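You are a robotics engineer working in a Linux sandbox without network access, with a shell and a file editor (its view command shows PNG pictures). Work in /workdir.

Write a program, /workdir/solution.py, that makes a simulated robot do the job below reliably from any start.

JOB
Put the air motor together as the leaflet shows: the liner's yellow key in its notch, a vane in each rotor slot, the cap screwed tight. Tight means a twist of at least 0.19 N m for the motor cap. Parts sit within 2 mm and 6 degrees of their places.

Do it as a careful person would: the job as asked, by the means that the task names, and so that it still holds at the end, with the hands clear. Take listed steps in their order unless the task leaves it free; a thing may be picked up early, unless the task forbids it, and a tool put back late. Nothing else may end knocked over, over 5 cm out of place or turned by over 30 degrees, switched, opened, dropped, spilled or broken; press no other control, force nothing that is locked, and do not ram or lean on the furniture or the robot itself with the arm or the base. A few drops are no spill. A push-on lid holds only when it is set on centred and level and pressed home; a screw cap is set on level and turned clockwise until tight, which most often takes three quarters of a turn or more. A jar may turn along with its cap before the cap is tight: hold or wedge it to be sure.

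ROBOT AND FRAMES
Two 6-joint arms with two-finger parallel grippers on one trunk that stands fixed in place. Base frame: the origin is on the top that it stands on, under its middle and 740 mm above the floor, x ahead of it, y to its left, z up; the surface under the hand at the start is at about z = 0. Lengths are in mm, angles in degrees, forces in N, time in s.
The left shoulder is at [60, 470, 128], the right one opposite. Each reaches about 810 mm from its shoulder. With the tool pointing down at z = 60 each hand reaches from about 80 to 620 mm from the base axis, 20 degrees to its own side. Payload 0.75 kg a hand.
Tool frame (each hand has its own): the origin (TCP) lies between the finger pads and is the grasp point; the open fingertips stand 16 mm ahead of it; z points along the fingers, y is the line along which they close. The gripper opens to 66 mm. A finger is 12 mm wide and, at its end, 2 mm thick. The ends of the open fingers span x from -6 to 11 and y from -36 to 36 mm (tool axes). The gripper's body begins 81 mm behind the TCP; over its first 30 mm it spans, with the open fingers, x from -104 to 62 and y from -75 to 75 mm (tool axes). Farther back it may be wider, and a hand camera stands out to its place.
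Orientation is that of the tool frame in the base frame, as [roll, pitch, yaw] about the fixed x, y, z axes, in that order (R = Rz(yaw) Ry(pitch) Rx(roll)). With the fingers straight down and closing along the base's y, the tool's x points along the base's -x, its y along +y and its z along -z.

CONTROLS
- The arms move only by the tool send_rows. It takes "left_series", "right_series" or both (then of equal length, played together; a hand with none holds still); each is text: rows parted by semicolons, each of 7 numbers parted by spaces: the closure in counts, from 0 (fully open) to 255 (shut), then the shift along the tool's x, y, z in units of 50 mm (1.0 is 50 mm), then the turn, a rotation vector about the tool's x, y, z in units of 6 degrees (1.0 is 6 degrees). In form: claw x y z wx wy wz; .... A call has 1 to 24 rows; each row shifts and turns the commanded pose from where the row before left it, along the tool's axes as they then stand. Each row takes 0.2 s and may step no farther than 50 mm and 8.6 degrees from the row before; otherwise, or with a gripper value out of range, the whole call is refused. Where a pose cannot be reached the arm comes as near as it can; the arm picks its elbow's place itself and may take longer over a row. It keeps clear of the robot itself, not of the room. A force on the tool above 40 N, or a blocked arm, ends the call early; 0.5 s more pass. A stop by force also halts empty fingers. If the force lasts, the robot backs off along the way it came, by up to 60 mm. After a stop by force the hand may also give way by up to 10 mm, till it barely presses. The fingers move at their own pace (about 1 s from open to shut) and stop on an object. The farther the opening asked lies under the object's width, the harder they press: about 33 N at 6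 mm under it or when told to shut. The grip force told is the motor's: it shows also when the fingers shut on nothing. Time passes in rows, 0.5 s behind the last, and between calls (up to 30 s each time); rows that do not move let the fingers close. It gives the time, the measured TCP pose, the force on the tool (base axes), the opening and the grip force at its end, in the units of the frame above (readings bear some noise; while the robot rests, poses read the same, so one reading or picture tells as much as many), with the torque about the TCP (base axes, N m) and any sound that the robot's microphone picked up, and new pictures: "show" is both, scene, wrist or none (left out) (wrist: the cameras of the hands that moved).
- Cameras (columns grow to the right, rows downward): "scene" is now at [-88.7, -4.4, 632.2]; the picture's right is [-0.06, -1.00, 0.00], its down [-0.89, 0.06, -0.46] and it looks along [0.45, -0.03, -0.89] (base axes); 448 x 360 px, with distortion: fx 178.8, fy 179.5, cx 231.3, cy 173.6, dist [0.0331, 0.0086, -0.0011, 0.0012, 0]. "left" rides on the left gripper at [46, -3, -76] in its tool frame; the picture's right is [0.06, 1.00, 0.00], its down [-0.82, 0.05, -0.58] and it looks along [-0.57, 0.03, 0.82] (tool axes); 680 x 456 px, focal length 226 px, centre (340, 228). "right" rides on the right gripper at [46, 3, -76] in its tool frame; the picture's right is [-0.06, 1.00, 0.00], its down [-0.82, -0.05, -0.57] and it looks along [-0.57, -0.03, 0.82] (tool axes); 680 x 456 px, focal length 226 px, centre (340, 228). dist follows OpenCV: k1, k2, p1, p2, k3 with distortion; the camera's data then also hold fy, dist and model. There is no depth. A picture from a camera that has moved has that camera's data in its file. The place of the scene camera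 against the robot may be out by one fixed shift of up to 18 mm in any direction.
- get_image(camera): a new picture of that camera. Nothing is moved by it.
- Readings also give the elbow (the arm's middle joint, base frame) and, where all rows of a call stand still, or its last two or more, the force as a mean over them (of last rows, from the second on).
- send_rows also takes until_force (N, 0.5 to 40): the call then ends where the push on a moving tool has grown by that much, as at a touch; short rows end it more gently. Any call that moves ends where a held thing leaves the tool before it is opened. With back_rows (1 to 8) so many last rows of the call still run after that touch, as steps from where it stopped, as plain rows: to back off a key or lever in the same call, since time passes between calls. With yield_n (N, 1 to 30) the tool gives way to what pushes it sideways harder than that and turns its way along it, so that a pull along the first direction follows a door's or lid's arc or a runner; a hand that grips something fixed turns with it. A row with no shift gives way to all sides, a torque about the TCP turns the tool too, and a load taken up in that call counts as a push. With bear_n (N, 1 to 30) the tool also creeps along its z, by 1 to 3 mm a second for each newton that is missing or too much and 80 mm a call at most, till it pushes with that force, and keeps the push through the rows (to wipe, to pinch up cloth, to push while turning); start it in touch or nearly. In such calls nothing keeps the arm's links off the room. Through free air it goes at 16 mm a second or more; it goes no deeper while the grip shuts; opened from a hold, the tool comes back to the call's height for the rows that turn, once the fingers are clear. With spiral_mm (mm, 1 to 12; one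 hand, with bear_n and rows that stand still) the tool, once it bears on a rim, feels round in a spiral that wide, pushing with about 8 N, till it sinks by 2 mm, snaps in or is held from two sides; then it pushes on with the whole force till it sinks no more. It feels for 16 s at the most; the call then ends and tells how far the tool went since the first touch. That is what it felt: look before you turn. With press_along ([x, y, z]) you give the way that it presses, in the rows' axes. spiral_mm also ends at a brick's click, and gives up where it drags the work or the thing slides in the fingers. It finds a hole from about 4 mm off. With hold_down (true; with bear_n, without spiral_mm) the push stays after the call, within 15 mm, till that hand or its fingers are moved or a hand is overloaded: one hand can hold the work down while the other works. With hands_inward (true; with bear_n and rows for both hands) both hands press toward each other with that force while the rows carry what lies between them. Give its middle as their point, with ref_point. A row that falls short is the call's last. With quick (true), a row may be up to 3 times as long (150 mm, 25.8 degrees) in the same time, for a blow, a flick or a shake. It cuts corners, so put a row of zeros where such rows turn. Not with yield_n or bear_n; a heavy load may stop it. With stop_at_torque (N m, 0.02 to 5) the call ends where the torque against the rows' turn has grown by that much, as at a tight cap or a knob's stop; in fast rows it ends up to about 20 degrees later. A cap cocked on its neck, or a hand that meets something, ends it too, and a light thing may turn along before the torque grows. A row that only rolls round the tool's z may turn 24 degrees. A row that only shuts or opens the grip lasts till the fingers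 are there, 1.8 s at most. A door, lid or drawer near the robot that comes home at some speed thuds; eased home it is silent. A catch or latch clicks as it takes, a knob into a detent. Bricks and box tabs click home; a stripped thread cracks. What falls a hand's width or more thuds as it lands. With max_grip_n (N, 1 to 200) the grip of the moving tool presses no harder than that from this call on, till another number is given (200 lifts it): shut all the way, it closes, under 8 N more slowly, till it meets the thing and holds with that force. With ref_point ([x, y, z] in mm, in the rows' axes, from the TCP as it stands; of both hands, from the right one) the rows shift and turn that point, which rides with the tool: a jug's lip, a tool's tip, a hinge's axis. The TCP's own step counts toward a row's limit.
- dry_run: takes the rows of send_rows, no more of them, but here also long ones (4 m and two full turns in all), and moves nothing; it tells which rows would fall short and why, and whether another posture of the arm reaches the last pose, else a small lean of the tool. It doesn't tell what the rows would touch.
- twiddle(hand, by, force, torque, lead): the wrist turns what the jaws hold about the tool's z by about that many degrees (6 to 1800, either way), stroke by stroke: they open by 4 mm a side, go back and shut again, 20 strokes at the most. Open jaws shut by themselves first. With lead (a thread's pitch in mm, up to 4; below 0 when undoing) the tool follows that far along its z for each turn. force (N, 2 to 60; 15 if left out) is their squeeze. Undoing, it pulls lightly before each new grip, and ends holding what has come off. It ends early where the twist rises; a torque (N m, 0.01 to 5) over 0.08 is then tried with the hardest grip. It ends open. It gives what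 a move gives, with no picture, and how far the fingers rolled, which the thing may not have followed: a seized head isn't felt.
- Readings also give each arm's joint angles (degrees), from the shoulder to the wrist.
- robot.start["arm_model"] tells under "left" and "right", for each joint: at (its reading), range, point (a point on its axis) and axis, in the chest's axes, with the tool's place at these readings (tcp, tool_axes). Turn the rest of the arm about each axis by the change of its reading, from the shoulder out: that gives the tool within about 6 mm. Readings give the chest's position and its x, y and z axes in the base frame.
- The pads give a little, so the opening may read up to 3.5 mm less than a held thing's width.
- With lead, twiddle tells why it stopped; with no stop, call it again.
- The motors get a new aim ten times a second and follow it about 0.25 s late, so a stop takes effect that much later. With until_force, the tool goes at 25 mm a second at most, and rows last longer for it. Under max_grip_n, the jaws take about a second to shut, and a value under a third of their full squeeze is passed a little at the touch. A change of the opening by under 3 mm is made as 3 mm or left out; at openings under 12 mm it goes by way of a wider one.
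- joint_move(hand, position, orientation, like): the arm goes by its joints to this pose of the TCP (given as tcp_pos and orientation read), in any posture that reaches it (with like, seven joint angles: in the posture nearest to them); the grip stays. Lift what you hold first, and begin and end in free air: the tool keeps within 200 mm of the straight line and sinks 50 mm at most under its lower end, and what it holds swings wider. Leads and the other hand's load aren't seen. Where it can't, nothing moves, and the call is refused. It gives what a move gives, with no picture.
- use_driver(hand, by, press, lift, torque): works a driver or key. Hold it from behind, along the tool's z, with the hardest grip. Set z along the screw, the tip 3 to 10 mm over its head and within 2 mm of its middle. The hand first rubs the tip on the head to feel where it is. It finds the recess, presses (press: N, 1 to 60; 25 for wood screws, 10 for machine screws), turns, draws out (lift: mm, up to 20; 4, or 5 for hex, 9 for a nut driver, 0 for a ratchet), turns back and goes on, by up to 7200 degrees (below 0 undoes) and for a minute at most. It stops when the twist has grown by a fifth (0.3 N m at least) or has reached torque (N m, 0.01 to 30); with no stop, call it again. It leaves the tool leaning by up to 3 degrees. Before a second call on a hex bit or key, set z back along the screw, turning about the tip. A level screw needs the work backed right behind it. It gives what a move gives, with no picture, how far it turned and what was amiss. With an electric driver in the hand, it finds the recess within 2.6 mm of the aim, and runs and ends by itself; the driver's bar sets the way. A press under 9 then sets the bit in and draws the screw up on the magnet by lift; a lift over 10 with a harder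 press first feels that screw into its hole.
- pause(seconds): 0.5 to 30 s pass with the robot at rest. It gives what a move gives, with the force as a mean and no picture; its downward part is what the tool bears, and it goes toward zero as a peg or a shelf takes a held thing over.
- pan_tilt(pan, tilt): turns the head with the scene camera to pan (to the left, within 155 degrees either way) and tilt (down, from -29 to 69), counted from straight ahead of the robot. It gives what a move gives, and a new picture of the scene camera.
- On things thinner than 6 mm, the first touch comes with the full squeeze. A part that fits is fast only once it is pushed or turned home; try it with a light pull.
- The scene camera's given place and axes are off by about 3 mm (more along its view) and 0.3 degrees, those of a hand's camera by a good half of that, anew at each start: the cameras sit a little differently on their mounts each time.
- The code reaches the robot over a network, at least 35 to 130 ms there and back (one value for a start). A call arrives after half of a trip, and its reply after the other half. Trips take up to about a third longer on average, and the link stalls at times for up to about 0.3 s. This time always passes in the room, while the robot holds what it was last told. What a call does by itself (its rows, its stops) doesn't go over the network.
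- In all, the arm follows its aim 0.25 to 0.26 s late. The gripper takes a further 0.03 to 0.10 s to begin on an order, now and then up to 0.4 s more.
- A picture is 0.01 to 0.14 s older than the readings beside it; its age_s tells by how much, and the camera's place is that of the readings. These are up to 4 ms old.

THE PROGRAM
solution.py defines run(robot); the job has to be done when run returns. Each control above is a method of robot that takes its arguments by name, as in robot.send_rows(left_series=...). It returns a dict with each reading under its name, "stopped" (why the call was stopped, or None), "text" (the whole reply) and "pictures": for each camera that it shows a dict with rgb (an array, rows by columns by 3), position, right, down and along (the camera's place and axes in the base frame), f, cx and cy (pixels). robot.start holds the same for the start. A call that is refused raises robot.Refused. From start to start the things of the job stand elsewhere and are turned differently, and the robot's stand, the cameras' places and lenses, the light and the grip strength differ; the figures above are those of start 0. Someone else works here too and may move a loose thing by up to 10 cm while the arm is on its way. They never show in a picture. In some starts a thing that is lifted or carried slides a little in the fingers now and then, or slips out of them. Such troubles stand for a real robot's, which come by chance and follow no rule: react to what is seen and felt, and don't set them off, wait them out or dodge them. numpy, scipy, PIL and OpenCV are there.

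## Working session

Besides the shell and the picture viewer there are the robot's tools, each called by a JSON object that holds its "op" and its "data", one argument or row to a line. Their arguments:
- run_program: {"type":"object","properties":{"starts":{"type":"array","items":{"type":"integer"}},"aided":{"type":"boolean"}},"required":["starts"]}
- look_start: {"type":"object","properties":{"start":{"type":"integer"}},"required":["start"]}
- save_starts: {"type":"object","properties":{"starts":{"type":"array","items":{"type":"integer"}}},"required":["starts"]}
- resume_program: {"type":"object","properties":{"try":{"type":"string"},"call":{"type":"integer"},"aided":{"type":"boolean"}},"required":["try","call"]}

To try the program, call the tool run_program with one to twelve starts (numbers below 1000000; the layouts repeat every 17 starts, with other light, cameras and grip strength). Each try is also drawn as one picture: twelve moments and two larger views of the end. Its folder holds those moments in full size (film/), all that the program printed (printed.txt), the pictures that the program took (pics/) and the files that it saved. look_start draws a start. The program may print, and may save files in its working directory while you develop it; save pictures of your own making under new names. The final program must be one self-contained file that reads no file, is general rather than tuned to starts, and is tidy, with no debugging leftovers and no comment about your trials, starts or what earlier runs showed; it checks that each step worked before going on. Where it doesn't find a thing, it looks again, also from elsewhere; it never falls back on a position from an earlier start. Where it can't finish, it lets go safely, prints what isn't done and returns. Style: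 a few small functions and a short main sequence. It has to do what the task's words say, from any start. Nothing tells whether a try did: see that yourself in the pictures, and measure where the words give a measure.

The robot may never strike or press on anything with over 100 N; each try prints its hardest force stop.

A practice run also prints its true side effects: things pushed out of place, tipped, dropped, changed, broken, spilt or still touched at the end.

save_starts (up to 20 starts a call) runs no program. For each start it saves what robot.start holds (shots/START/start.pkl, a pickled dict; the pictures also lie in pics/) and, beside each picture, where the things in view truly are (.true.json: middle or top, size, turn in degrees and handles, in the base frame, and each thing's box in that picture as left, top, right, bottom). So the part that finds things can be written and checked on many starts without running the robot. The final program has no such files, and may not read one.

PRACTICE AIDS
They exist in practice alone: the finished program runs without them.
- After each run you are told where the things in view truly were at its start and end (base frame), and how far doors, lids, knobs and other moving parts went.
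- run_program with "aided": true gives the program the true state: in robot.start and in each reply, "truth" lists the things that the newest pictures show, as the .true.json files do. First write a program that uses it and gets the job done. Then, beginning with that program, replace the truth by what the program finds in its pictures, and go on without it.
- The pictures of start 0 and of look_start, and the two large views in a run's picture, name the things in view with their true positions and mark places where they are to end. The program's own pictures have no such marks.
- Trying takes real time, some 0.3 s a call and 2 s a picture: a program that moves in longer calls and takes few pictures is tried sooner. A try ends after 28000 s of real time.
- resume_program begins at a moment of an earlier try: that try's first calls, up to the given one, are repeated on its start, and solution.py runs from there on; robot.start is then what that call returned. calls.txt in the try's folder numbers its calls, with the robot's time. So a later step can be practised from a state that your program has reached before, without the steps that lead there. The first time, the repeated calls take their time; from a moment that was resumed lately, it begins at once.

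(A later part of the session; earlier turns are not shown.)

```bash
cd /workdir; ls; wc -l src/*.py dev/*; cat src/00_head.py src/10_arm.py src/20_see.py
```

```text
ba.py
ba2.py
ba_in.pkl
ba_out.pkl
crop.py
dev
edges.py
em.py
hdim.pkl
hdim.py
he.py
hs.py
lib0.py
lib1.py
mont.py
pd2.py
pdim.py
pics
plot.py
runs
shots
solution.py
src
start0
sysid.py
tile.py
tri.py
view
   78 src/00_head.py
  179 src/10_arm.py
  196 src/20_see.py
  101 src/30_shapes.py
   83 src/40_calib.py
  157 src/45_survey.py
  110 src/50_plan.py
  285 src/60_work.py
   30 dev/fing.py
   25 dev/fit1.py
   50 dev/hmodel.py
   16 dev/kin.py
   72 dev/pmodel.py
   16 dev/q.py
   13 dev/q2.py
   25 dev/show.py
   26 dev/t1.py
   45 dev/t2.py
   31 dev/t3.py
   23 dev/t4.py
   91 dev/t5.py
   37 dev/tail.py
    3 dev/tr.sh
   27 dev/util.py
   17 dev/z.py
 1736 total
"""Puts the air motor together: rotor, liner, four vanes, end plate, cap.

Lengths are in mm and angles in radians. Poses are 4 x 4 matrices in the work frame: the base
frame, tied to the bolted housing, against which each arm and its camera are calibrated first.
"""
from collections import namedtuple
from functools import lru_cache
from itertools import groupby

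import cv2
import numpy as np
from scipy.ndimage import distance_transform_edt
from scipy.optimize import least_squares, nnls
from scipy.spatial.transform import Rotation

DEG = np.pi / 180
inv, norm = np.linalg.inv, np.linalg.norm


class Trouble(Exception):
    """A step did not work out."""


# ------------------------------------------------------------------ poses

def turn(axis, angle):
    """The pose, or stack of poses, turned about the x (0), y (1) or z (2) axis."""
    angle = np.asarray(angle, float)
    pose = np.tile(np.eye(4), angle.shape + (1, 1))
    i, j = (axis + 1) % 3, (axis + 2) % 3
    pose[..., i, i] = pose[..., j, j] = np.cos(angle)
    pose[..., j, i], pose[..., i, j] = np.sin(angle), -np.sin(angle)
    return pose


def shift(x=0.0, y=0.0, z=0.0):
    place = np.stack(np.broadcast_arrays(x, y, z), -1)
    pose = np.tile(np.eye(4), place.shape[:-1] + (1, 1))
    pose[..., :3, 3] = place
    return pose


def carry(pose, points):
    """Points given in a pose's frame, in the frame around it."""
    return points @ np.swapaxes(pose[..., :3, :3], -1, -2) + pose[..., None, :3, 3]


def nudged(pose, step):
    """The pose shifted by step[:3] and turned about its origin by step[3:], in outer axes."""
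    new = pose.copy()
    new[:3, :3] = cv2.Rodrigues(np.array(step[3:], float))[0] @ pose[:3, :3]
    new[:3, 3] += step[:3]
    return new


def gap(goal, pose):
    """The step that nudges the pose onto the goal."""
    twist = Rotation.from_matrix(goal[:3, :3] @ pose[:3, :3].T).as_rotvec()
    return np.r_[goal[:3, 3] - pose[:3, 3], twist]


def wrapped(angle, period=2 * np.pi):
    return (angle + period / 2) % period - period / 2


def heading(pose):
    return np.arctan2(pose[..., 1, 0], pose[..., 0, 0])


def tilt(pose):
    return np.arccos(np.clip(pose[..., 2, 2], -1, 1))


def downward(yaw, lean=0.0):
    """Fingers down, the camera behind them as seen along yaw, the fingers leaning forward."""
    return turn(2, yaw) @ turn(1, np.pi - np.asarray(lean))


# ------------------------------------------------------------------ arms

ELBOW, FOREARM, HAND = (59.55, 0.0, 300.0), 300.0, 199.8
LOWEST = np.array([-150, -95, 22, -110, 14, -168]) * DEG
HIGHEST = np.array([150, 66, 165, 110, 122, 168]) * DEG
OPEN = 66.1


class Arm:
    """One arm: its kinematics, its calibration and its moves."""

    def __init__(self, robot, side):
        self.robot, self.side, self.reading = robot, side, robot.start
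        self.sign = 1 if side == "left" else -1
        self.shoulder = np.add(robot.start["chest position"], robot.start["arm_model"][side]["point"][1])
        self.bias = np.zeros(12)  # joint offsets, shift of the base, turn of the camera
        self.white = np.median(robot.start["pictures"][side]["rgb"][:150], (0, 1))
        self.mount = self.find_mount(robot.start["pictures"][side])
        self.sightings = []
        self.claw = 0
        self.aim = self.joints()

    def find_mount(self, picture):
        """The camera's pose on the tool, corrected by where it sees the fingertips."""
        given = inv(self.read_pose()) @ camera_pose(picture)
        fingers = Shape("fingers", lambda eye: finger_edges(self.width()), [], [])
        seen = fit(fingers, np.eye(4), [View(picture, given, self.white)], doubt(2, 2), reaches=(8, 8, 6, 4, 3, 2, 2))
        return inv(seen.pose) @ given

    def links(self, q):
        """The poses of elbow, wrist and tool for one set of joint angles or a stack of them."""
        q = np.moveaxis(q, -1, 0)
        elbow = shift(*self.shoulder) @ turn(2, q[0]) @ turn(1, q[1]) @ shift(*ELBOW) @ turn(1, q[2])
        wrist = elbow @ shift(z=FOREARM) @ turn(2, q[3]) @ turn(1, q[4])
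        return elbow, wrist, wrist @ turn(2, q[5]) @ shift(z=HAND)

    def angles(self, pose):
        """The joint angles that read as this pose; NaN out of reach."""
        x, y, z = np.moveaxis(pose[..., :3, 3] - HAND * pose[..., :3, 2] - self.shoulder, -1, 0)
        upper, bend = norm(ELBOW), np.arctan2(ELBOW[0], ELBOW[2])
        with np.errstate(invalid="ignore"):
            fold = np.arccos((x * x + y * y + z * z - upper ** 2 - FOREARM ** 2) / (2 * upper * FOREARM))
        rise = np.arctan2(np.hypot(x, y), z) - np.arctan2(FOREARM * np.sin(fold), upper + FOREARM * np.cos(fold))
        swing = np.arctan2(y, x)
        rest = turn(1, -rise - fold) @ turn(2, -swing) @ pose
        return np.stack([swing, rise - bend, fold + bend, np.arctan2(rest[..., 1, 2], rest[..., 0, 2]),
                         tilt(rest), np.arctan2(rest[..., 2, 1], -rest[..., 2, 0])], -1)

    def read_pose(self):
        pose = shift(*self.reading[self.side + "_tcp_pos"])
        pose[:3, :3] = Rotation.from_euler("xyz", self.reading[self.side + "_orientation"], True).as_matrix()
        return pose

    def joints(self):
        return self.angles(self.read_pose())

    def width(self):
        return self.reading[self.side + "_gripper_width"]

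    def tool(self, q=None, bias=None):
        """Where the tool truly is."""
        q = self.joints() if q is None else q
        bias = self.bias if bias is None else bias
        return shift(*bias[6:9]) @ self.links(q + bias[:6])[2]

    def camera(self, q=None, bias=None):
        bias = self.bias if bias is None else bias
        return self.tool(q, bias) @ nudged(np.eye(4), np.r_[0, 0, 0, bias[9:]]) @ self.mount

    def solve(self, pose):
        """The joint angles that truly put the tool at this pose."""
        return self.angles(shift(*-self.bias[6:9]) @ pose) - self.bias[:6]

    def swing(self, q):
        """Goes to these joint angles, all joints together."""
        pose = self.links(q)[2]
        like = np.insert(q * [-self.sign, 1, 1, -self.sign, 1, -self.sign], 2, 0) / DEG
        self.reading = self.robot.joint_move(
            hand=self.side, position=pose[:3, 3].tolist(), like=like.tolist(),
            orientation=Rotation.from_matrix(pose[:3, :3]).as_euler("xyz", True).tolist())
        self.aim = q
        self.check_stop()

    def play(self, aims, **options):
        """Sends one row for each set of joint angles."""
        poses = self.links(np.array([self.aim, *aims]))[2]
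        steps = [gap(step, np.eye(4)) for step in inv(poses[:-1]) @ poses[1:]]
        rows = [" ".join(f"{v:.5f}" for v in (self.claw, *step[:3] / 50, *step[3:] / (6 * DEG))) for step in steps]
        self.reading = self.robot.send_rows(**{self.side + "_series": ";".join(rows)}, **options)
        self.aim = aims[-1]
        self.check_stop()

    def check_stop(self):
        if self.reading["stopped"]:
            self.aim = self.joints()
            raise Trouble(f"the {self.side} arm was stopped: {self.reading['stopped']}")

    def grip(self, width):
        self.claw = round(255 * np.clip(1 - width / OPEN, 0, 1))
        self.play([self.aim])

    def slide(self, move, pace=15.0):
        """Moves the tool's aim by this vector, in rows of this length."""
        rows = int(np.clip(np.ceil(norm(move) / pace), 1, 24))
        way = np.outer(np.arange(1, rows + 1) / rows, move)
        aims = self.solve(shift(*way.T) @ self.tool(self.aim))
        if not np.isfinite(aims).all():
            raise Trouble(f"the {self.side} arm can't reach that far")
        self.play(aims)

    def cone(self, pose):
        """How the tool shifts as base, shoulder and elbow each turn on by a degree."""
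        wrists = self.links(self.solve(pose) + np.eye(4, 6, -1) * DEG)[1][:, :3, 3]
        return (wrists[1:] - wrists[0]).T

    def backed(self, pose, degrees):
        return shift(*-self.cone(pose) @ degrees) @ pose

    def sag(self):
        """How far the wrist stays above its aim. It grows as the tool presses on something."""
        return np.diff(self.links(np.array([self.aim, self.joints()]))[1][:, 2, 3])[0]

    def ease(self, goal, point, pace=4.5):
        """Lowers a point of the tool onto its goal, or until it is held up, and gives what is left.
        No big joint turns back on the way, so that their play stays out."""
        weight, free, cone = np.array([1, 1, 0.3]), self.sag(), self.cone(goal)
        for _ in range(24):
            left = (goal - self.tool())[:3] @ point
            trace('   ease', left, 'push', round(self.sag() - free, 1), self.reading[self.side + '_force'])
            if left[2] > -1.2 or self.sag() > free + 9:
                break
            self.slide(cone @ nnls(cone * weight[:, None], left * weight * min(0.65, pace / -left[2]))[0])
        return left

    def lift(self, height):
        """Draws the tool straight up. The joints first take up their play, or it would swing."""
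        before, start = self.joints(), self.tool()
        sense = np.sign(self.solve(shift(z=5) @ start) - before) * [0, 1, 1, 0, 1, 0]
        for _ in range(20):
            stuck = sense * ((self.joints() - before) * sense < 0.08 * DEG)
            if not stuck.any():
                break
            self.play([self.aim + stuck * [0, 0.35, 0.25, 0, 0.15, 0] * DEG])
        trace('   slack', _, gap(self.tool(), start) * U)
        self.slide([0, 0, height], 4)
        trace('   lift', gap(self.tool(), start) * U)

    def wiggle(self, twist):
        """Circles the tool's tip by the wrist, and turns it to and fro by this angle."""
        angle = np.linspace(0, 4 * np.pi, 24)
        width = 0.9 * DEG * np.sin(angle / 4)
        self.play(self.aim + np.column_stack([np.zeros((24, 3)), width * np.cos(angle), width * np.sin(angle), twist * np.sin(angle / 2)]))

    def roll(self, angle):
        """Turns the last joint alone to this angle, and gives the torque against a clockwise turn."""
        goal = np.r_[self.aim[:5], angle]
        self.play([*np.linspace(self.aim, goal, 2 + int(abs(angle - self.aim[5]) / (21 * DEG)))[1:], goal, goal])
        return -self.read_pose()[:3, 2] @ self.reading[self.side + "_torque"]

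    def look(self):
        """A picture from the hand, with the fingers left out."""
        self.play([self.aim], show="wrist")
        view = View(self.reading["pictures"][self.side], self.camera(), self.white)
        for side in (1, -1):
            view.cover(carry(self.tool(), finger_outline(self.width(), side)), 3)
        return view


def within_limits(q, margin=0.0):
    return np.all((q > LOWEST + margin) & (q < HIGHEST - margin), -1)


def camera_pose(picture):
    pose = shift(*picture["position"])
    axes = np.column_stack([picture["right"], picture["down"], picture["along"]])
    pose[:3, :3] = Rotation.from_matrix(axes).as_matrix()
    return pose


# ------------------------------------------------------------------ seeing

GREY, TINT, RED = 0, 1, 2  # a picture's channels: brightness (the table's is 1), blue - red, red - green
Shape = namedtuple("Shape", "name edges tubes boxes rests width hold top", defaults=[None] * 4)
Fit = namedtuple("Fit", "pose share firmness")


class View:
    """A picture, white-balanced and free of distortion, with the pose of its camera."""

    def __init__(self, picture, pose, white):
        self.pose, self.eye = pose, pose[:3, 3]
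        self.focus = np.array([picture["f"], picture.get("fy", picture["f"])])
        self.centre = np.array([picture["cx"], picture["cy"]]) - 0.5
        rgb = picture["rgb"].astype(np.float32) / np.float32(white)
        if "dist" in picture:
            lens = np.vstack([np.column_stack([np.diag(self.focus), self.centre]), [0, 0, 1]])
            rgb = cv2.undistort(rgb, lens, np.array(picture["dist"], float))
        red, green, blue = np.moveaxis(rgb, -1, 0)
        self.image = cv2.GaussianBlur(np.dstack([rgb.mean(2), blue - red, red - green]), (0, 0), 0.6)
        self.free = np.pad(np.ones(np.subtract(rgb.shape[:2], 8), np.uint8), 4)

    def project(self, points):
        seen = (points - self.eye) @ self.pose[:3, :3]
        return seen[..., :2] / np.maximum(seen[..., 2:], 1) * self.focus + self.centre

    def cover(self, outline, margin):
        """Leaves out the part of the picture inside this outline in space."""
        corners = np.int32(np.clip(self.project(outline), -5000, 5000))
        cv2.fillPoly(self.free, [corners], 0)
        cv2.polylines(self.free, [corners], True, 0, 2 * margin + 1)

    def pixels(self, spots):
        """Rows and columns of the pixels at these spots, kept inside the picture."""
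        whole = np.clip(np.rint(spots), 0, np.array(self.free.shape[::-1]) - 1).astype(int)
        return whole[..., 1], whole[..., 0]

    def normals(self, points, tangents):
        """Where edge points show, and the direction across the edge there."""
        spots = self.project(points)
        along = self.project(points + 0.1 * tangents) - spots
        along /= norm(along, axis=-1, keepdims=True) + 1e-9
        return spots, np.stack([-along[..., 1], along[..., 0]], -1)

    def seek(self, spots, normals, kinds, reach):
        """How far along each normal the picture's edge lies, and how strong it is."""
        steps = np.arange(-reach - 1, reach + 1.01, 0.5)
        line = spots[:, None] + steps[:, None] * normals[:, None]
        beside = normals[:, None, ::-1] * [1, -1]
        profile = sum(cv2.remap(self.image, np.float32(line + k * beside), None, cv2.INTER_CUBIC) for k in (-1, 0, 1))
        each = np.arange(len(spots))
        profile = profile[each, :, kinds[:, 0].astype(int)] / 3
        slope, steps = profile[:, 2:] - profile[:, :-2], steps[2:-2]
        slope = np.where(kinds[:, 1:] == 0, np.abs(slope), slope * kinds[:, 1:])
        before, at, after = slope[:, :-2], slope[:, 1:-1], slope[:, 2:]
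        peaks = np.maximum(at, 0) * (at >= before) * (at >= after)
        best = each, np.argmax(peaks * np.exp(-0.5 * (steps / reach) ** 2), 1)
        fine = 0.25 * (before - after)[best] / np.minimum((before - 2 * at + after)[best], -1e-6)
        return steps[best[1]] + np.clip(fine, -0.5, 0.5), peaks[best]

    @lru_cache(maxsize=8)
    def slopes(self, blur):
        """The direction of the picture's slope where it has an edge, fading to zero where it has none."""
        image = cv2.GaussianBlur(self.image, (0, 0), blur)
        slope = np.stack([cv2.Sobel(image, -1, 1, 0), cv2.Sobel(image, -1, 0, 1)], -1) * blur / 8
        return slope / np.sqrt((slope ** 2).sum(-1, keepdims=True) + 0.03 ** 2) * self.free[..., None, None]


def edge(points, tangents, kind):
    """Rows of point, tangent and kind. The kind is a channel and the sign of its step on crossing
    the edge to the right of the tangent, as seen by the camera; 0 stands for either sign."""
    return np.column_stack([points, np.broadcast_to(tangents, points.shape), np.tile(kind, (len(points), 1))])


def moved(rows, pose):
    return np.column_stack([carry(pose, rows[:, :3]), rows[:, 3:6] @ pose[:3, :3].T, rows[:, 6:]])


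def line(a, b, kind, count=12):
    a, b = np.array(a, float), np.array(b, float)
    return edge(np.linspace(a, b, count + 2)[1:-1], (b - a) / norm(b - a), kind)


def outline(corners, kind, count=12):
    return np.vstack([line(a, b, kind, count) for a, b in zip(corners, np.roll(corners, -1, 0))])


def rectangle(x, y, z, kind, count=16):
    return outline([(x, y, z), (-x, y, z), (-x, -y, z), (x, -y, z)], kind, count)


def ring(eye, radius, z, kind, half=0, x=0.0):
    """A circle, or its half near to (1) or far from (-1) the eye. Its kind counts outward."""
    angle = np.linspace(0, 2 * np.pi, int(16 + 2 * radius), endpoint=False)
    out = np.column_stack([np.cos(angle), np.sin(angle), 0 * angle])
    points = out * radius + [x, 0, z]
    rows = edge(points, np.cross([0, 0, np.sign(eye[2] - z)], out), kind)
    return rows[half * ((eye - points) * out).sum(1) >= 0]


def flanks(eye, radius, bottom, top, kind):
    """The two sides of a cylinder's silhouette. Their kind counts outward."""
    spread = np.arccos(min(1, radius / np.hypot(*eye[:2])))
    (x, y), (u, v) = [radius * np.array([np.cos(a), np.sin(a)]) for a in np.arctan2(eye[1], eye[0]) + [spread, -spread]]
    count = int(spread * (top - bottom) / 3)
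    return np.vstack([line((x, y, bottom), (x, y, top), kind, count), line((u, v, top), (u, v, bottom), kind, count)])


def cuboid(eye, xs, ys, zs, kind, pace=1.5):
    """The silhouette of a box. Its kind counts outward."""
    corners = np.stack(np.meshgrid(xs, ys, zs), -1).reshape(-1, 3)
    rays = corners - eye
    outermost = (np.cross(rays[:, None], rays) @ rays.T).max(2) + np.eye(8) < 1e-4
    return np.vstack([line(a, b, kind, int(norm(b - a) / pace)) for a, b in corners[np.argwhere(outermost)]])


def inside(shape, points, margin):
    """Which points, given in the shape's frame, lie in it or within the margin of it."""
    x, y, z = np.moveaxis(points, -1, 0)
    hit = np.zeros(x.shape, bool)
    for bore, radius, bottom, top in shape.tubes:
        distance = np.hypot(x, y)
        hit |= (distance > bore - margin) & (distance < radius + margin) & (z > bottom - margin) & (z < top + margin)
    for length, width, bottom, top in shape.boxes:
        hit |= (np.abs(x) < length + margin) & (np.abs(y) < width + margin) & (z > bottom - margin) & (z < top + margin)
    return hit


def visible_edges(shape, pose, view, others, every=1):
    """The shape's edges, in its frame, that neither it nor the other things hide."""
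    rows = shape.edges(carry(inv(pose), view.eye[None])[0])[::every]
    points = carry(pose, rows[:, :3])
    rays = view.eye - points
    rays = points[:, None] + (rays / norm(rays, axis=1, keepdims=True))[:, None] * np.arange(1.5, 110, 1.5)[:, None]
    hidden = inside(shape, carry(inv(pose), rays), -0.3)
    for other, place in others:
        if norm((place - pose)[:2, 3]) < 60 + 2 * max(max(solid[:2]) for solid in other.tubes + other.boxes):
            hidden[:, 1:] |= inside(other, carry(inv(place), rays[:, 1:]), 0.3)
    return rows[~hidden.any(1)]


def search(shape, guesses, shifts, view, blur, others=()):
    """How well the shape's edges show at each guess (rows) under each shift (columns), up to 1."""
    slopes, scores = view.slopes(blur), []
    for guess in guesses:
        rows = visible_edges(shape, guess, view, others, 2)
        points = carry(guess, rows[:, :3])
        normals = view.normals(points, rows[:, 3:6] @ guess[:3, :3].T)[1]
        at = view.pixels(view.project(points + shifts[:, None]))
        slope = slopes[(*at, rows[:, 6].astype(int))]
        across = (slope * normals).sum(-1)
        match = np.where(rows[:, 7] == 0, 2 * across ** 2 - (slope ** 2).sum(-1), across * rows[:, 7])
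        scores.append(match.sum(1) / (0.7 * view.free[at].sum(1) + 0.3 * len(rows) + 1))
    return np.array(scores)


def doubt(across, height=0.0, tip=0.0, yaw=0.0):
    """Steps by which a pose may be off, in mm and degrees."""
    return np.diag([across, across, height, tip * DEG, tip * DEG, yaw * DEG])


def grid(reach, step, heights=(0,)):
    line = np.arange(-round(reach / step), round(reach / step) + 1) * step
    return np.stack(np.meshgrid(line, line, heights), -1).reshape(-1, 3)


def best_match(shape, guesses, shifts, views, blur, others=()):
    scores = np.mean([search(shape, guesses, shifts, view, blur, others) for view in views], 0)
    guess, step = np.unravel_index(scores.argmax(), scores.shape)
    return scores.max(), shift(*shifts[step]) @ guesses[guess]


def fit(shape, pose, views, doubt, others=(), reaches=(4, 3, 2, 1.5, 1.5), expected=None):
    """Draws a pose onto the edges in the pictures. The rows of doubt are the steps by which the
    expected pose may be off. Gives the pose, the share of its edges found, and how firmly."""
    expected = pose if expected is None else expected
    prior = inv(doubt.T @ doubt + np.diag([1e-3] * 3 + [1e-7] * 3))
    for reach in reaches:
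        firmness, pull, found = np.zeros((6, 6)), prior @ gap(expected, pose), [[False] * 3]
        for view in views:
            rows = visible_edges(shape, pose, view, others)
            rows = rows[view.free[view.pixels(view.project(carry(pose, rows[:, :3])))] > 0]
            if not len(rows):
                continue
            spots, normals = view.normals(carry(pose, rows[:, :3]), rows[:, 3:6] @ pose[:3, :3].T)
            offset, strength = view.seek(spots, normals, rows[:, 6:], reach)
            moved = [view.project(carry(nudged(pose, step), rows[:, :3])) - spots for step in np.eye(6) * 1e-4]
            slope = (np.array(moved) * normals).sum(-1) / 1e-4
            weight = strength ** 2 / (strength ** 2 + 0.04 ** 2) / (1 + (3 * offset / reach) ** 2)
            firmness += (slope * weight) @ slope.T
            pull += slope @ (weight * offset)
            found.append((strength > 0.025) & (np.abs(offset) < 0.9))
        pose = nudged(pose, np.linalg.solve(firmness + prior, pull))
    return Fit(pose, np.concatenate(found).mean(), firmness)
```

```bash
cd /workdir; cat src/30_shapes.py src/40_calib.py src/45_survey.py
```

```text
# ------------------------------------------------------------------ the things

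BLUE, WARM, BROWN, DARK, EITHER = (TINT, -1), (TINT, 1), (RED, -1), (GREY, 1), (GREY, 0)  # inside an edge
NOT_BLUE = WARM
ECCENTRIC = 1.6  # the liner's bore lies off its middle, away from the key
QUARTERS = turn(2, np.arange(4) * 90 * DEG)
FLOOR, RIM, LINER_TOP, CAP_ON, CAP_HOME = 62.1, 75.0, 96.1, 72.0, 67.7  # heights in the housing


def housing_edges(eye):
    body = np.vstack([ring(eye, 29.1, 33.5, BLUE), flanks(eye, 29, 32, 62, BLUE), ring(eye, 29.3, 61.7, BLUE, -1),
                      ring(eye, 26.05, RIM, BLUE, -1), ring(eye, 23.75, RIM, NOT_BLUE, 1),
                      ring(eye, 22.7, FLOOR, NOT_BLUE, -1), ring(eye, 5.05, 61.7, DARK)])
    at_notch = (body[:, 0] < -15) & (np.abs(body[:, 1]) < 7) & (body[:, 2] > 60)
    return np.vstack([rectangle(44.7, 74.5, 9.2, EITHER), moved(rectangle(36.9, 41.1, 32.5, EITHER), shift(-0.5)),
                      body[~at_notch]])


def slot_edges(eye):
    """The dark slot along x: its lips down the rotor's side, and its bevelled mouth at the end in view."""
    up = np.sign(eye[2] - 26.5)
    rows = []
    for side in (1, -1):
        if eye[0] > 17 + 0.15 * abs(eye[1]):
            rows.append(line(*[(16.95, side * 1.7, 41.5), (16.95, side * 1.7, 11.5)][::-side], DARK, 14))
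        height = up * (eye[2] - 26.5) - 16.5
        shows = height > 1.7 * (side * eye[1] - 2.7)
        for half, z, kind in [(1.7, 15, DARK), (2.7, 16.7, EITHER)] if shows else [(2.7, 16.7, DARK)]:
            ends = [(x, side * half, 26.5 + up * z) for x in (7, 17)]
            rows.append(line(*ends[::-int(side * up)], kind, 6))
    return np.vstack(rows)


def rotor_edges(eye):
    rims = np.vstack([ring(eye, 17, 43.2, EITHER), ring(eye, 17, 9.8, EITHER)])
    slots = [moved(slot_edges(eye @ quarter[:3, :3]), quarter) for quarter in QUARTERS]
    return np.vstack([rims[np.abs(rims[:, :2]).min(1) > 3], flanks(eye, 17, 10, 43, EITHER), *slots,
                      flanks(eye, 3.95, 43, 52, EITHER), flanks(eye, 3.95, 1, 10, EITHER),
                      ring(eye, 2.9, 53, EITHER), ring(eye, 2.9, 0, EITHER)])


def liner_edges(eye):
    body = np.vstack([ring(eye, 23.1, 33.3, DARK, -1), ring(eye, 22.8, 0, DARK, 1), flanks(eye, 22.8, 0, 34, DARK),
                      ring(eye, 19.75, 32.3, DARK, -1, ECCENTRIC), ring(eye, 19.7, 34, EITHER, 1, ECCENTRIC)])
    at_key = (body[:, 0] < -20) & (np.abs(body[:, 1]) < 5) & (body[:, 2] < 13)
    return np.vstack([body[~at_key], cuboid(eye, (-25.8, -22.7), (-3.5, 3.5), (0.9, 13), WARM, 0.7)])


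def plate_edges(eye):
    return np.vstack([ring(eye, 22.7, 9.6, WARM, -1), ring(eye, 22.4, 0, WARM, 1), flanks(eye, 22.65, 0, 10, WARM),
                      ring(eye, 11.1, 10.1, BLUE)])


def cap_edges(eye):
    return np.vstack([ring(eye, 29.15, 43, BLUE, -1), ring(eye, 29.35, 0.7, BLUE, 1), flanks(eye, 29.35, 0, 43, BLUE),
                      ring(eye, 7.95, 43.4, EITHER)])


def vane_edges(eye):
    return cuboid(eye, (-4.85, 4.85), (-1.4, 1.4), (0, 33), BROWN, 0.7)


def block_edges(eye):
    return rectangle(25, 105, 15, (GREY, -1), 30)


def finger_edges(width):
    rows = []
    for side in (1, -1):
        far, near = np.array([-1.6, side * width / 2, 15.5]), np.array([8.3, side * width / 2, 15.5])
        for a, b in ((far + [-16.3, side * 4.5, -45], far), (far, near),
                     (near + [0, side * 1.9, 0], near + [4.8, side * 12.6, -24])):
            rows.append(line(*(a, b)[::-side], DARK))
    return np.vstack(rows)


def finger_outline(width, side):
    corners = [(8.6, 0, 16), (-1.3, 0, 16), (-24, 5, -50), (-20, 4, -75), (10, 300, -75), (18, 300, -35), (14, 12, -12)]
    return (np.array(corners) + [0, width / 2, 0]) * [1, side, 1]


def spins(step, span=360):
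    return turn(2, np.arange(0, span, step) * DEG)


def toppled(angle, height, span):
    """The ways in which the rotor may lie, or lean on its stub and rim."""
    return (shift(z=height) @ spins(15, span)[:, None] @ turn(1, angle * DEG) @ spins(15, 90) @ shift(z=-26.5)).reshape(-1, 4, 4)


MAST = Shape("mast", None, [(-1, 51, 0, 100), (-1, 35, 0, 700)], [])
HOUSING = Shape("housing", housing_edges, [(-1, 29, 0, FLOOR), (23.7, 26, FLOOR, RIM)], [(45, 75, 0, 9), (37, 41, 0, 32)])
BLOCK = Shape("vane block", block_edges, [], [(25, 105, 0, 15)], spins(4, 180))
ROTOR = Shape("rotor", rotor_edges, [(-1, 17, 11.3, 41.7), (-1, 4, 0, 53)], [],
              np.vstack([spins(10, 90), toppled(35.5, 23.4, 360), toppled(90, 17, 180)]), 34, 31, 43)
LINER = Shape("liner", liner_edges, [(20.5, 22.8, 0, 34)], [], spins(10), 45.6, 21, 34)
VANE = Shape("vane", vane_edges, [], [(5, 1.5, 0, 33)], None, 3, 24, 33)
PLATE = Shape("end plate", plate_edges, [(5, 22.7, 0, 10)], [], spins(360), 45.4, 3, 10)
CAP = Shape("cap", cap_edges, [(7.8, 29.3, 0, 43)], [], spins(360), 58.6, 28, 43)


# ------------------------------------------------------------------ calibration

BIAS_DOUBT = np.r_[np.array([0.6, 0.5, 0.4, 3, 3, 3]) * DEG, [0.5] * 3, [0.2 * DEG] * 3]
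SIGHTS = (0, 20, 130), (50, 25, 90), (-50, 25, 90), (80, 10, 70), (0, 0, 70), (-80, 10, 70)  # turn, lean, distance


def hover(arm, pose):
    """The pose raised above all things on the table, and drawn in as far as the arm needs."""
    inward = np.append(arm.shoulder[:2] - pose[:2, 3], 0)
    moves = np.outer(np.arange(0, 200, 10), inward / norm(inward)) + [0, 0, max(195 - pose[2, 3], 0)]
    poses = shift(*moves.T) @ pose
    return poses[np.argmax(within_limits(arm.solve(poses)))]


def rise(arm):
    here = arm.tool(arm.aim)
    if here[2, 3] < 190:
        arm.slide((hover(arm, here) - here)[:3, 3], 20)


def park(arm):
    """Up, and out of the way."""
    rest = arm.solve(shift(300, 420 * arm.sign, 270) @ downward(0))
    if norm(rest - arm.aim) > 10 * DEG:
        rise(arm)
        arm.swing(rest)


def scene_view(robot, offset=(0, 0, 0)):
    picture = robot.get_image(camera="scene")["pictures"]["scene"]
    return View(picture, shift(*offset) @ camera_pose(picture), np.median(picture["rgb"][100:200, 140:300], (0, 1)))


def adjust(arms, housing):
    """Sets the arms' biases, and gives the housing's pose, that best explain all sightings of it."""
    def errors(values):
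        pose, parts = nudged(housing, [*values[:2], 0, 0, 0, values[2]]), [values[:3] / [30, 30, 0.1]]
        for arm, bias in zip(arms, values[3:].reshape(2, -1)):
            parts += [weight @ gap(arm.camera(q, bias) @ seen, pose) for q, seen, weight in arm.sightings]
            parts.append(bias / BIAS_DOUBT)
        return np.concatenate(parts)

    values = least_squares(errors, np.r_[0, 0, 0, arms[0].bias, arms[1].bias], x_scale="jac").x
    arms[0].bias, arms[1].bias = values[3:].reshape(2, -1)
    return nudged(housing, [*values[:2], 0, 0, 0, values[2]])


def sight_housing(arm, housing, yaw, lean, distance):
    """Looks at the housing from one side and notes where the camera saw it."""
    bearing = np.arctan2(*(housing[:2, 3] - arm.shoulder[:2])[::-1])
    stretch = turn(2, bearing) @ turn(1, -np.arange(0, 45, 5) * DEG)
    q = arm.solve(shift(*housing[:2, 3], 60) @ stretch @ downward(yaw * DEG, lean * DEG) @ shift(z=-distance))
    if not within_limits(q).any():
        return
    arm.swing(q[within_limits(q)][0])
    view = arm.look()
    yaws, reach = ((0,), 24) if arm.sightings else ((-12, -6, 0, 6, 12), 48)
    guesses = housing @ turn(2, np.array(yaws) * DEG)
    pose = best_match(HOUSING, guesses, grid(reach, 3, (-20, -10, 0, 10, 20)), [view], 2.5)[1]
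    seen = fit(HOUSING, pose, [view], doubt(10, 10, 4, 6), reaches=(8, 8, 6, 4, 3, 2, 1.5, 1.5))
    if seen.share > 0.6:
        spread = inv(seen.firmness) + doubt(0.1, 0.1, 0.05, 0.05) ** 2
        arm.sightings.append((arm.joints(), inv(view.pose) @ seen.pose, np.linalg.cholesky(inv(spread)).T))


def calibrate(robot, arms):
    """Finds the housing, and learns from it how far each arm's readings are off. Gives its pose,
    and how far the scene camera is off."""
    for arm in arms:
        park(arm)
    guesses = [shift(x, y) @ turn(2, yaw * DEG) for x in (150, 250, 350, 450) for y in (-200, -100, 0, 100, 200)
               for yaw in (-20, 0, 20)]
    housing = first = best_match(HOUSING, guesses, grid(50, 4), [scene_view(robot)], 1.0)[1]
    for arm in arms:
        for sight in SIGHTS:
            sight_housing(arm, housing, *sight)
            housing = adjust(arms, housing)
        park(arm)
        if len(arm.sightings) < 3:
            raise Trouble("the housing was not found")
    return housing, (housing - first)[:3, 3]


# ------------------------------------------------------------------ survey

CELL = 4.0
CELLS = np.stack(np.meshgrid(np.arange(-200, 760, CELL), np.arange(-720, 720, CELL), 0, indexing="ij"), -1)[:, :, 0]
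IN_REACH = (norm(np.abs(CELLS) - [60, 400, 0], axis=-1) < 640) & (np.abs(CELLS[..., 1]) < 630) & (CELLS[..., 0] > -100)
LOOKOUTS = (400, 0), (270, 0), (140, 0), (140, -25)  # the hand's x and lean
POCKETS = shift(0, np.array([-89, -53.5, -18, 18, 53.5, 89]), 4)  # where vanes may stand in their block


class Thing:
    """Something on the table. It has no pose while it is missing, and an arm while it is held."""

    def __init__(self, shape, pose=None):
        self.shape, self.pose = shape, pose
        self.arm = self.held = self.taken_from = None
        self.misses = []  # where it was looked for in vain

    def __iter__(self):
        return iter((self.shape, self.pose))


class Bench:
    """The arms, and all that is known about the table."""

    def __init__(self, robot):
        self.robot, self.arms = robot, [Arm(robot, "left"), Arm(robot, "right")]
        self.mast, self.housing, self.scene_offset = Thing(MAST, np.eye(4)), Thing(HOUSING), None
        self.rotor, self.liner, self.plate, self.cap, self.block = map(Thing, (ROTOR, LINER, PLATE, CAP, BLOCK))
        self.vanes, self.fitted = [Thing(VANE) for _ in range(4)], []
        self.parts = [self.rotor, self.liner, *self.vanes, self.plate, self.cap]
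        self.heights = np.zeros(CELLS.shape[:2])

    def things(self, *without):
        return [thing for thing in (self.mast, self.housing, self.block, *self.parts)
                if thing.pose is not None and thing.arm is None and thing not in without]

    def loose(self, things):
        return [thing for thing in things if thing not in self.fitted and thing.arm is None]

    def clutter(self, points):
        """How high unknown things may stand under these points."""
        cell = np.clip((points - CELLS[0, 0])[..., :2] // CELL, 0, np.subtract(self.heights.shape, 1)).astype(int)
        return self.heights[cell[..., 0], cell[..., 1]]


def bare_table(view):
    """The largest smooth, grey patch in a picture."""
    slope = np.hypot(cv2.Sobel(view.image, -1, 1, 0), cv2.Sobel(view.image, -1, 0, 1)) / 8
    rough = norm(slope, axis=-1) / (cv2.GaussianBlur(view.image[..., GREY], (0, 0), 2) + 0.3)
    grey = (view.image[..., GREY] > 0.45) & (np.abs(view.image[..., TINT:]).max(-1) < 0.2) & (view.free > 0)
    smooth = np.uint8(grey & (rough < 0.008 + 3 * np.percentile(rough[grey], 30)))
    smooth = cv2.morphologyEx(smooth, cv2.MORPH_OPEN, np.ones((3, 3)))
    _, labels, stats, _ = cv2.connectedComponentsWithStats(smooth, connectivity=4)
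    return labels == 1 + stats[1:, cv2.CC_STAT_AREA].argmax()


def covered_cells(views):
    """Where no picture shows the bare table: at its level, and a little above it."""
    levels = CELLS + np.array([[0, 0, 2], [0, 0, 24]])[:, None, None]
    return ~np.any([bare_table(view)[view.pixels(view.project(levels))] for view in views], 0)


def depth(cells):
    """How far each of these cells lies from the nearest that is not one of them."""
    return distance_transform_edt(cells) * CELL


def footprints(things, margin):
    return np.any([inside(shape, carry(inv(pose), CELLS + [0, 0, z]), margin) for shape, pose in things for z in (5, 25)], 0)


def islands(covered):
    """The middles of the small patches in which the table is covered, and how much is covered around each."""
    around = cv2.GaussianBlur(np.float32(covered), (0, 0), 40 / CELL)
    deep, spots = depth(covered) * (depth(depth(covered) < 55) > 68) * (around < 0.6) * IN_REACH, []
    while deep.max() > 11:
        cell = np.unravel_index(deep.argmax(), deep.shape)
        spots.append((CELLS[cell], around[cell]))
        deep[norm(CELLS - CELLS[cell], axis=-1) < 15 + deep.max()] = 0
    return spots


def nearest_views(views, spot):
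    clear = [view for view in views if view.free[view.pixels(view.project(spot + grid(25, 25, (20,))))].all()]
    return sorted(clear or views, key=lambda view: norm(view.eye - spot))[:2]


def pick_out(bench, thing, covered, views):
    """Where a thing is: as it was last seen, or else at the patch that looks most like it."""
    shape, others = thing.shape, bench.things(thing)
    if thing.pose is not None:
        score, pose = best_match(shape, [thing.pose], grid(8, 2), nearest_views(views, thing.pose[:3, 3]), 1.2, others)
        trace('still', shape.name, round(score, 2))
        if score > 0.6:
            return pose
    best, found, shifts = 0.15, None, grid(45 if shape is BLOCK else 21, 3)
    for spot, around in islands(covered):
        score, pose = best_match(shape, shift(*spot) @ shape.rests, shifts, nearest_views(views, spot), 1.2, others)
        if shape is ROTOR:
            score += 0.15 - 0.6 * around
            trace('     ', spot, round(score, 2), round(around, 2))
        score -= 0.12 * sum(norm((miss - spot)[:2]) < 35 for miss in thing.misses)
        if score > best:
            best, found = score, pose
    trace('pick_out', shape.name, round(best, 2), *([] if found is None else [found[:3, 3], round(heading(found) / DEG), round(tilt(found) / DEG)]))
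    return found


def count_vanes(bench, views):
    """Notes in which pockets of the block the loose vanes stand."""
    matches = []
    if bench.block.pose is not None:
        near = nearest_views(views, bench.block.pose[:3, 3])
        bench.block.pose = fit(BLOCK, bench.block.pose, near, doubt(5, 1, 0.3, 4), bench.things(bench.block)).pose
        matches = [best_match(VANE, [pose], grid(3, 1), nearest_views(views, pose[:3, 3]), 0.8, [bench.block])
                   for pose in bench.block.pose @ POCKETS]
        trace('vanes', np.array([m[0] for m in matches]))
    poses = [pose for score, pose in sorted(matches, key=lambda match: -match[0]) if score > 0.15]
    for vane in bench.loose(bench.vanes):
        vane.pose = poses.pop(0) if poses else None


def read_table(bench, scene, views):
    """Finds the loose things in these pictures, and takes whatever else is there for an obstacle."""
    low, high = covered_cells([scene, *views])
    covered = (low | high) & ~footprints([bench.mast, bench.housing], 12)
    for thing in bench.loose([bench.cap, bench.plate, bench.block, bench.liner, bench.rotor]):
        thing.pose = pick_out(bench, thing, covered, views)
        if thing.pose is not None:
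            covered &= ~footprints([thing], 12)
    count_vanes(bench, views)
    unknown = depth(depth(low & ~footprints(bench.things(), 20)) < 14) < 14
    bench.heights = np.minimum(45 + 1.5 * depth(unknown), 280) * unknown


def survey(bench):
    """Looks over the whole table with both hands."""
    views = []
    for arm in bench.arms:
        park(arm)
    for arm in bench.arms:
        for x, back in LOOKOUTS:
            arm.swing(arm.solve(shift(x, 230 * arm.sign, 290) @ downward(0, back * DEG)))
            views.append(arm.look())
        park(arm)
    read_table(bench, scene_view(bench.robot, bench.scene_offset), views)


def all_in_place(bench):
    """Whether the scene camera still shows the loose things where they were."""
    view = scene_view(bench.robot, bench.scene_offset)
    scores = [0 if thing.pose is None else best_match(thing.shape, [thing.pose], grid(12, 2), [view], 0.8, bench.things(thing))[0]
              for thing in bench.loose([bench.cap, bench.plate, bench.block, bench.liner])]
    trace('in place', np.array(scores))
    return min(scores) > 0.55
```

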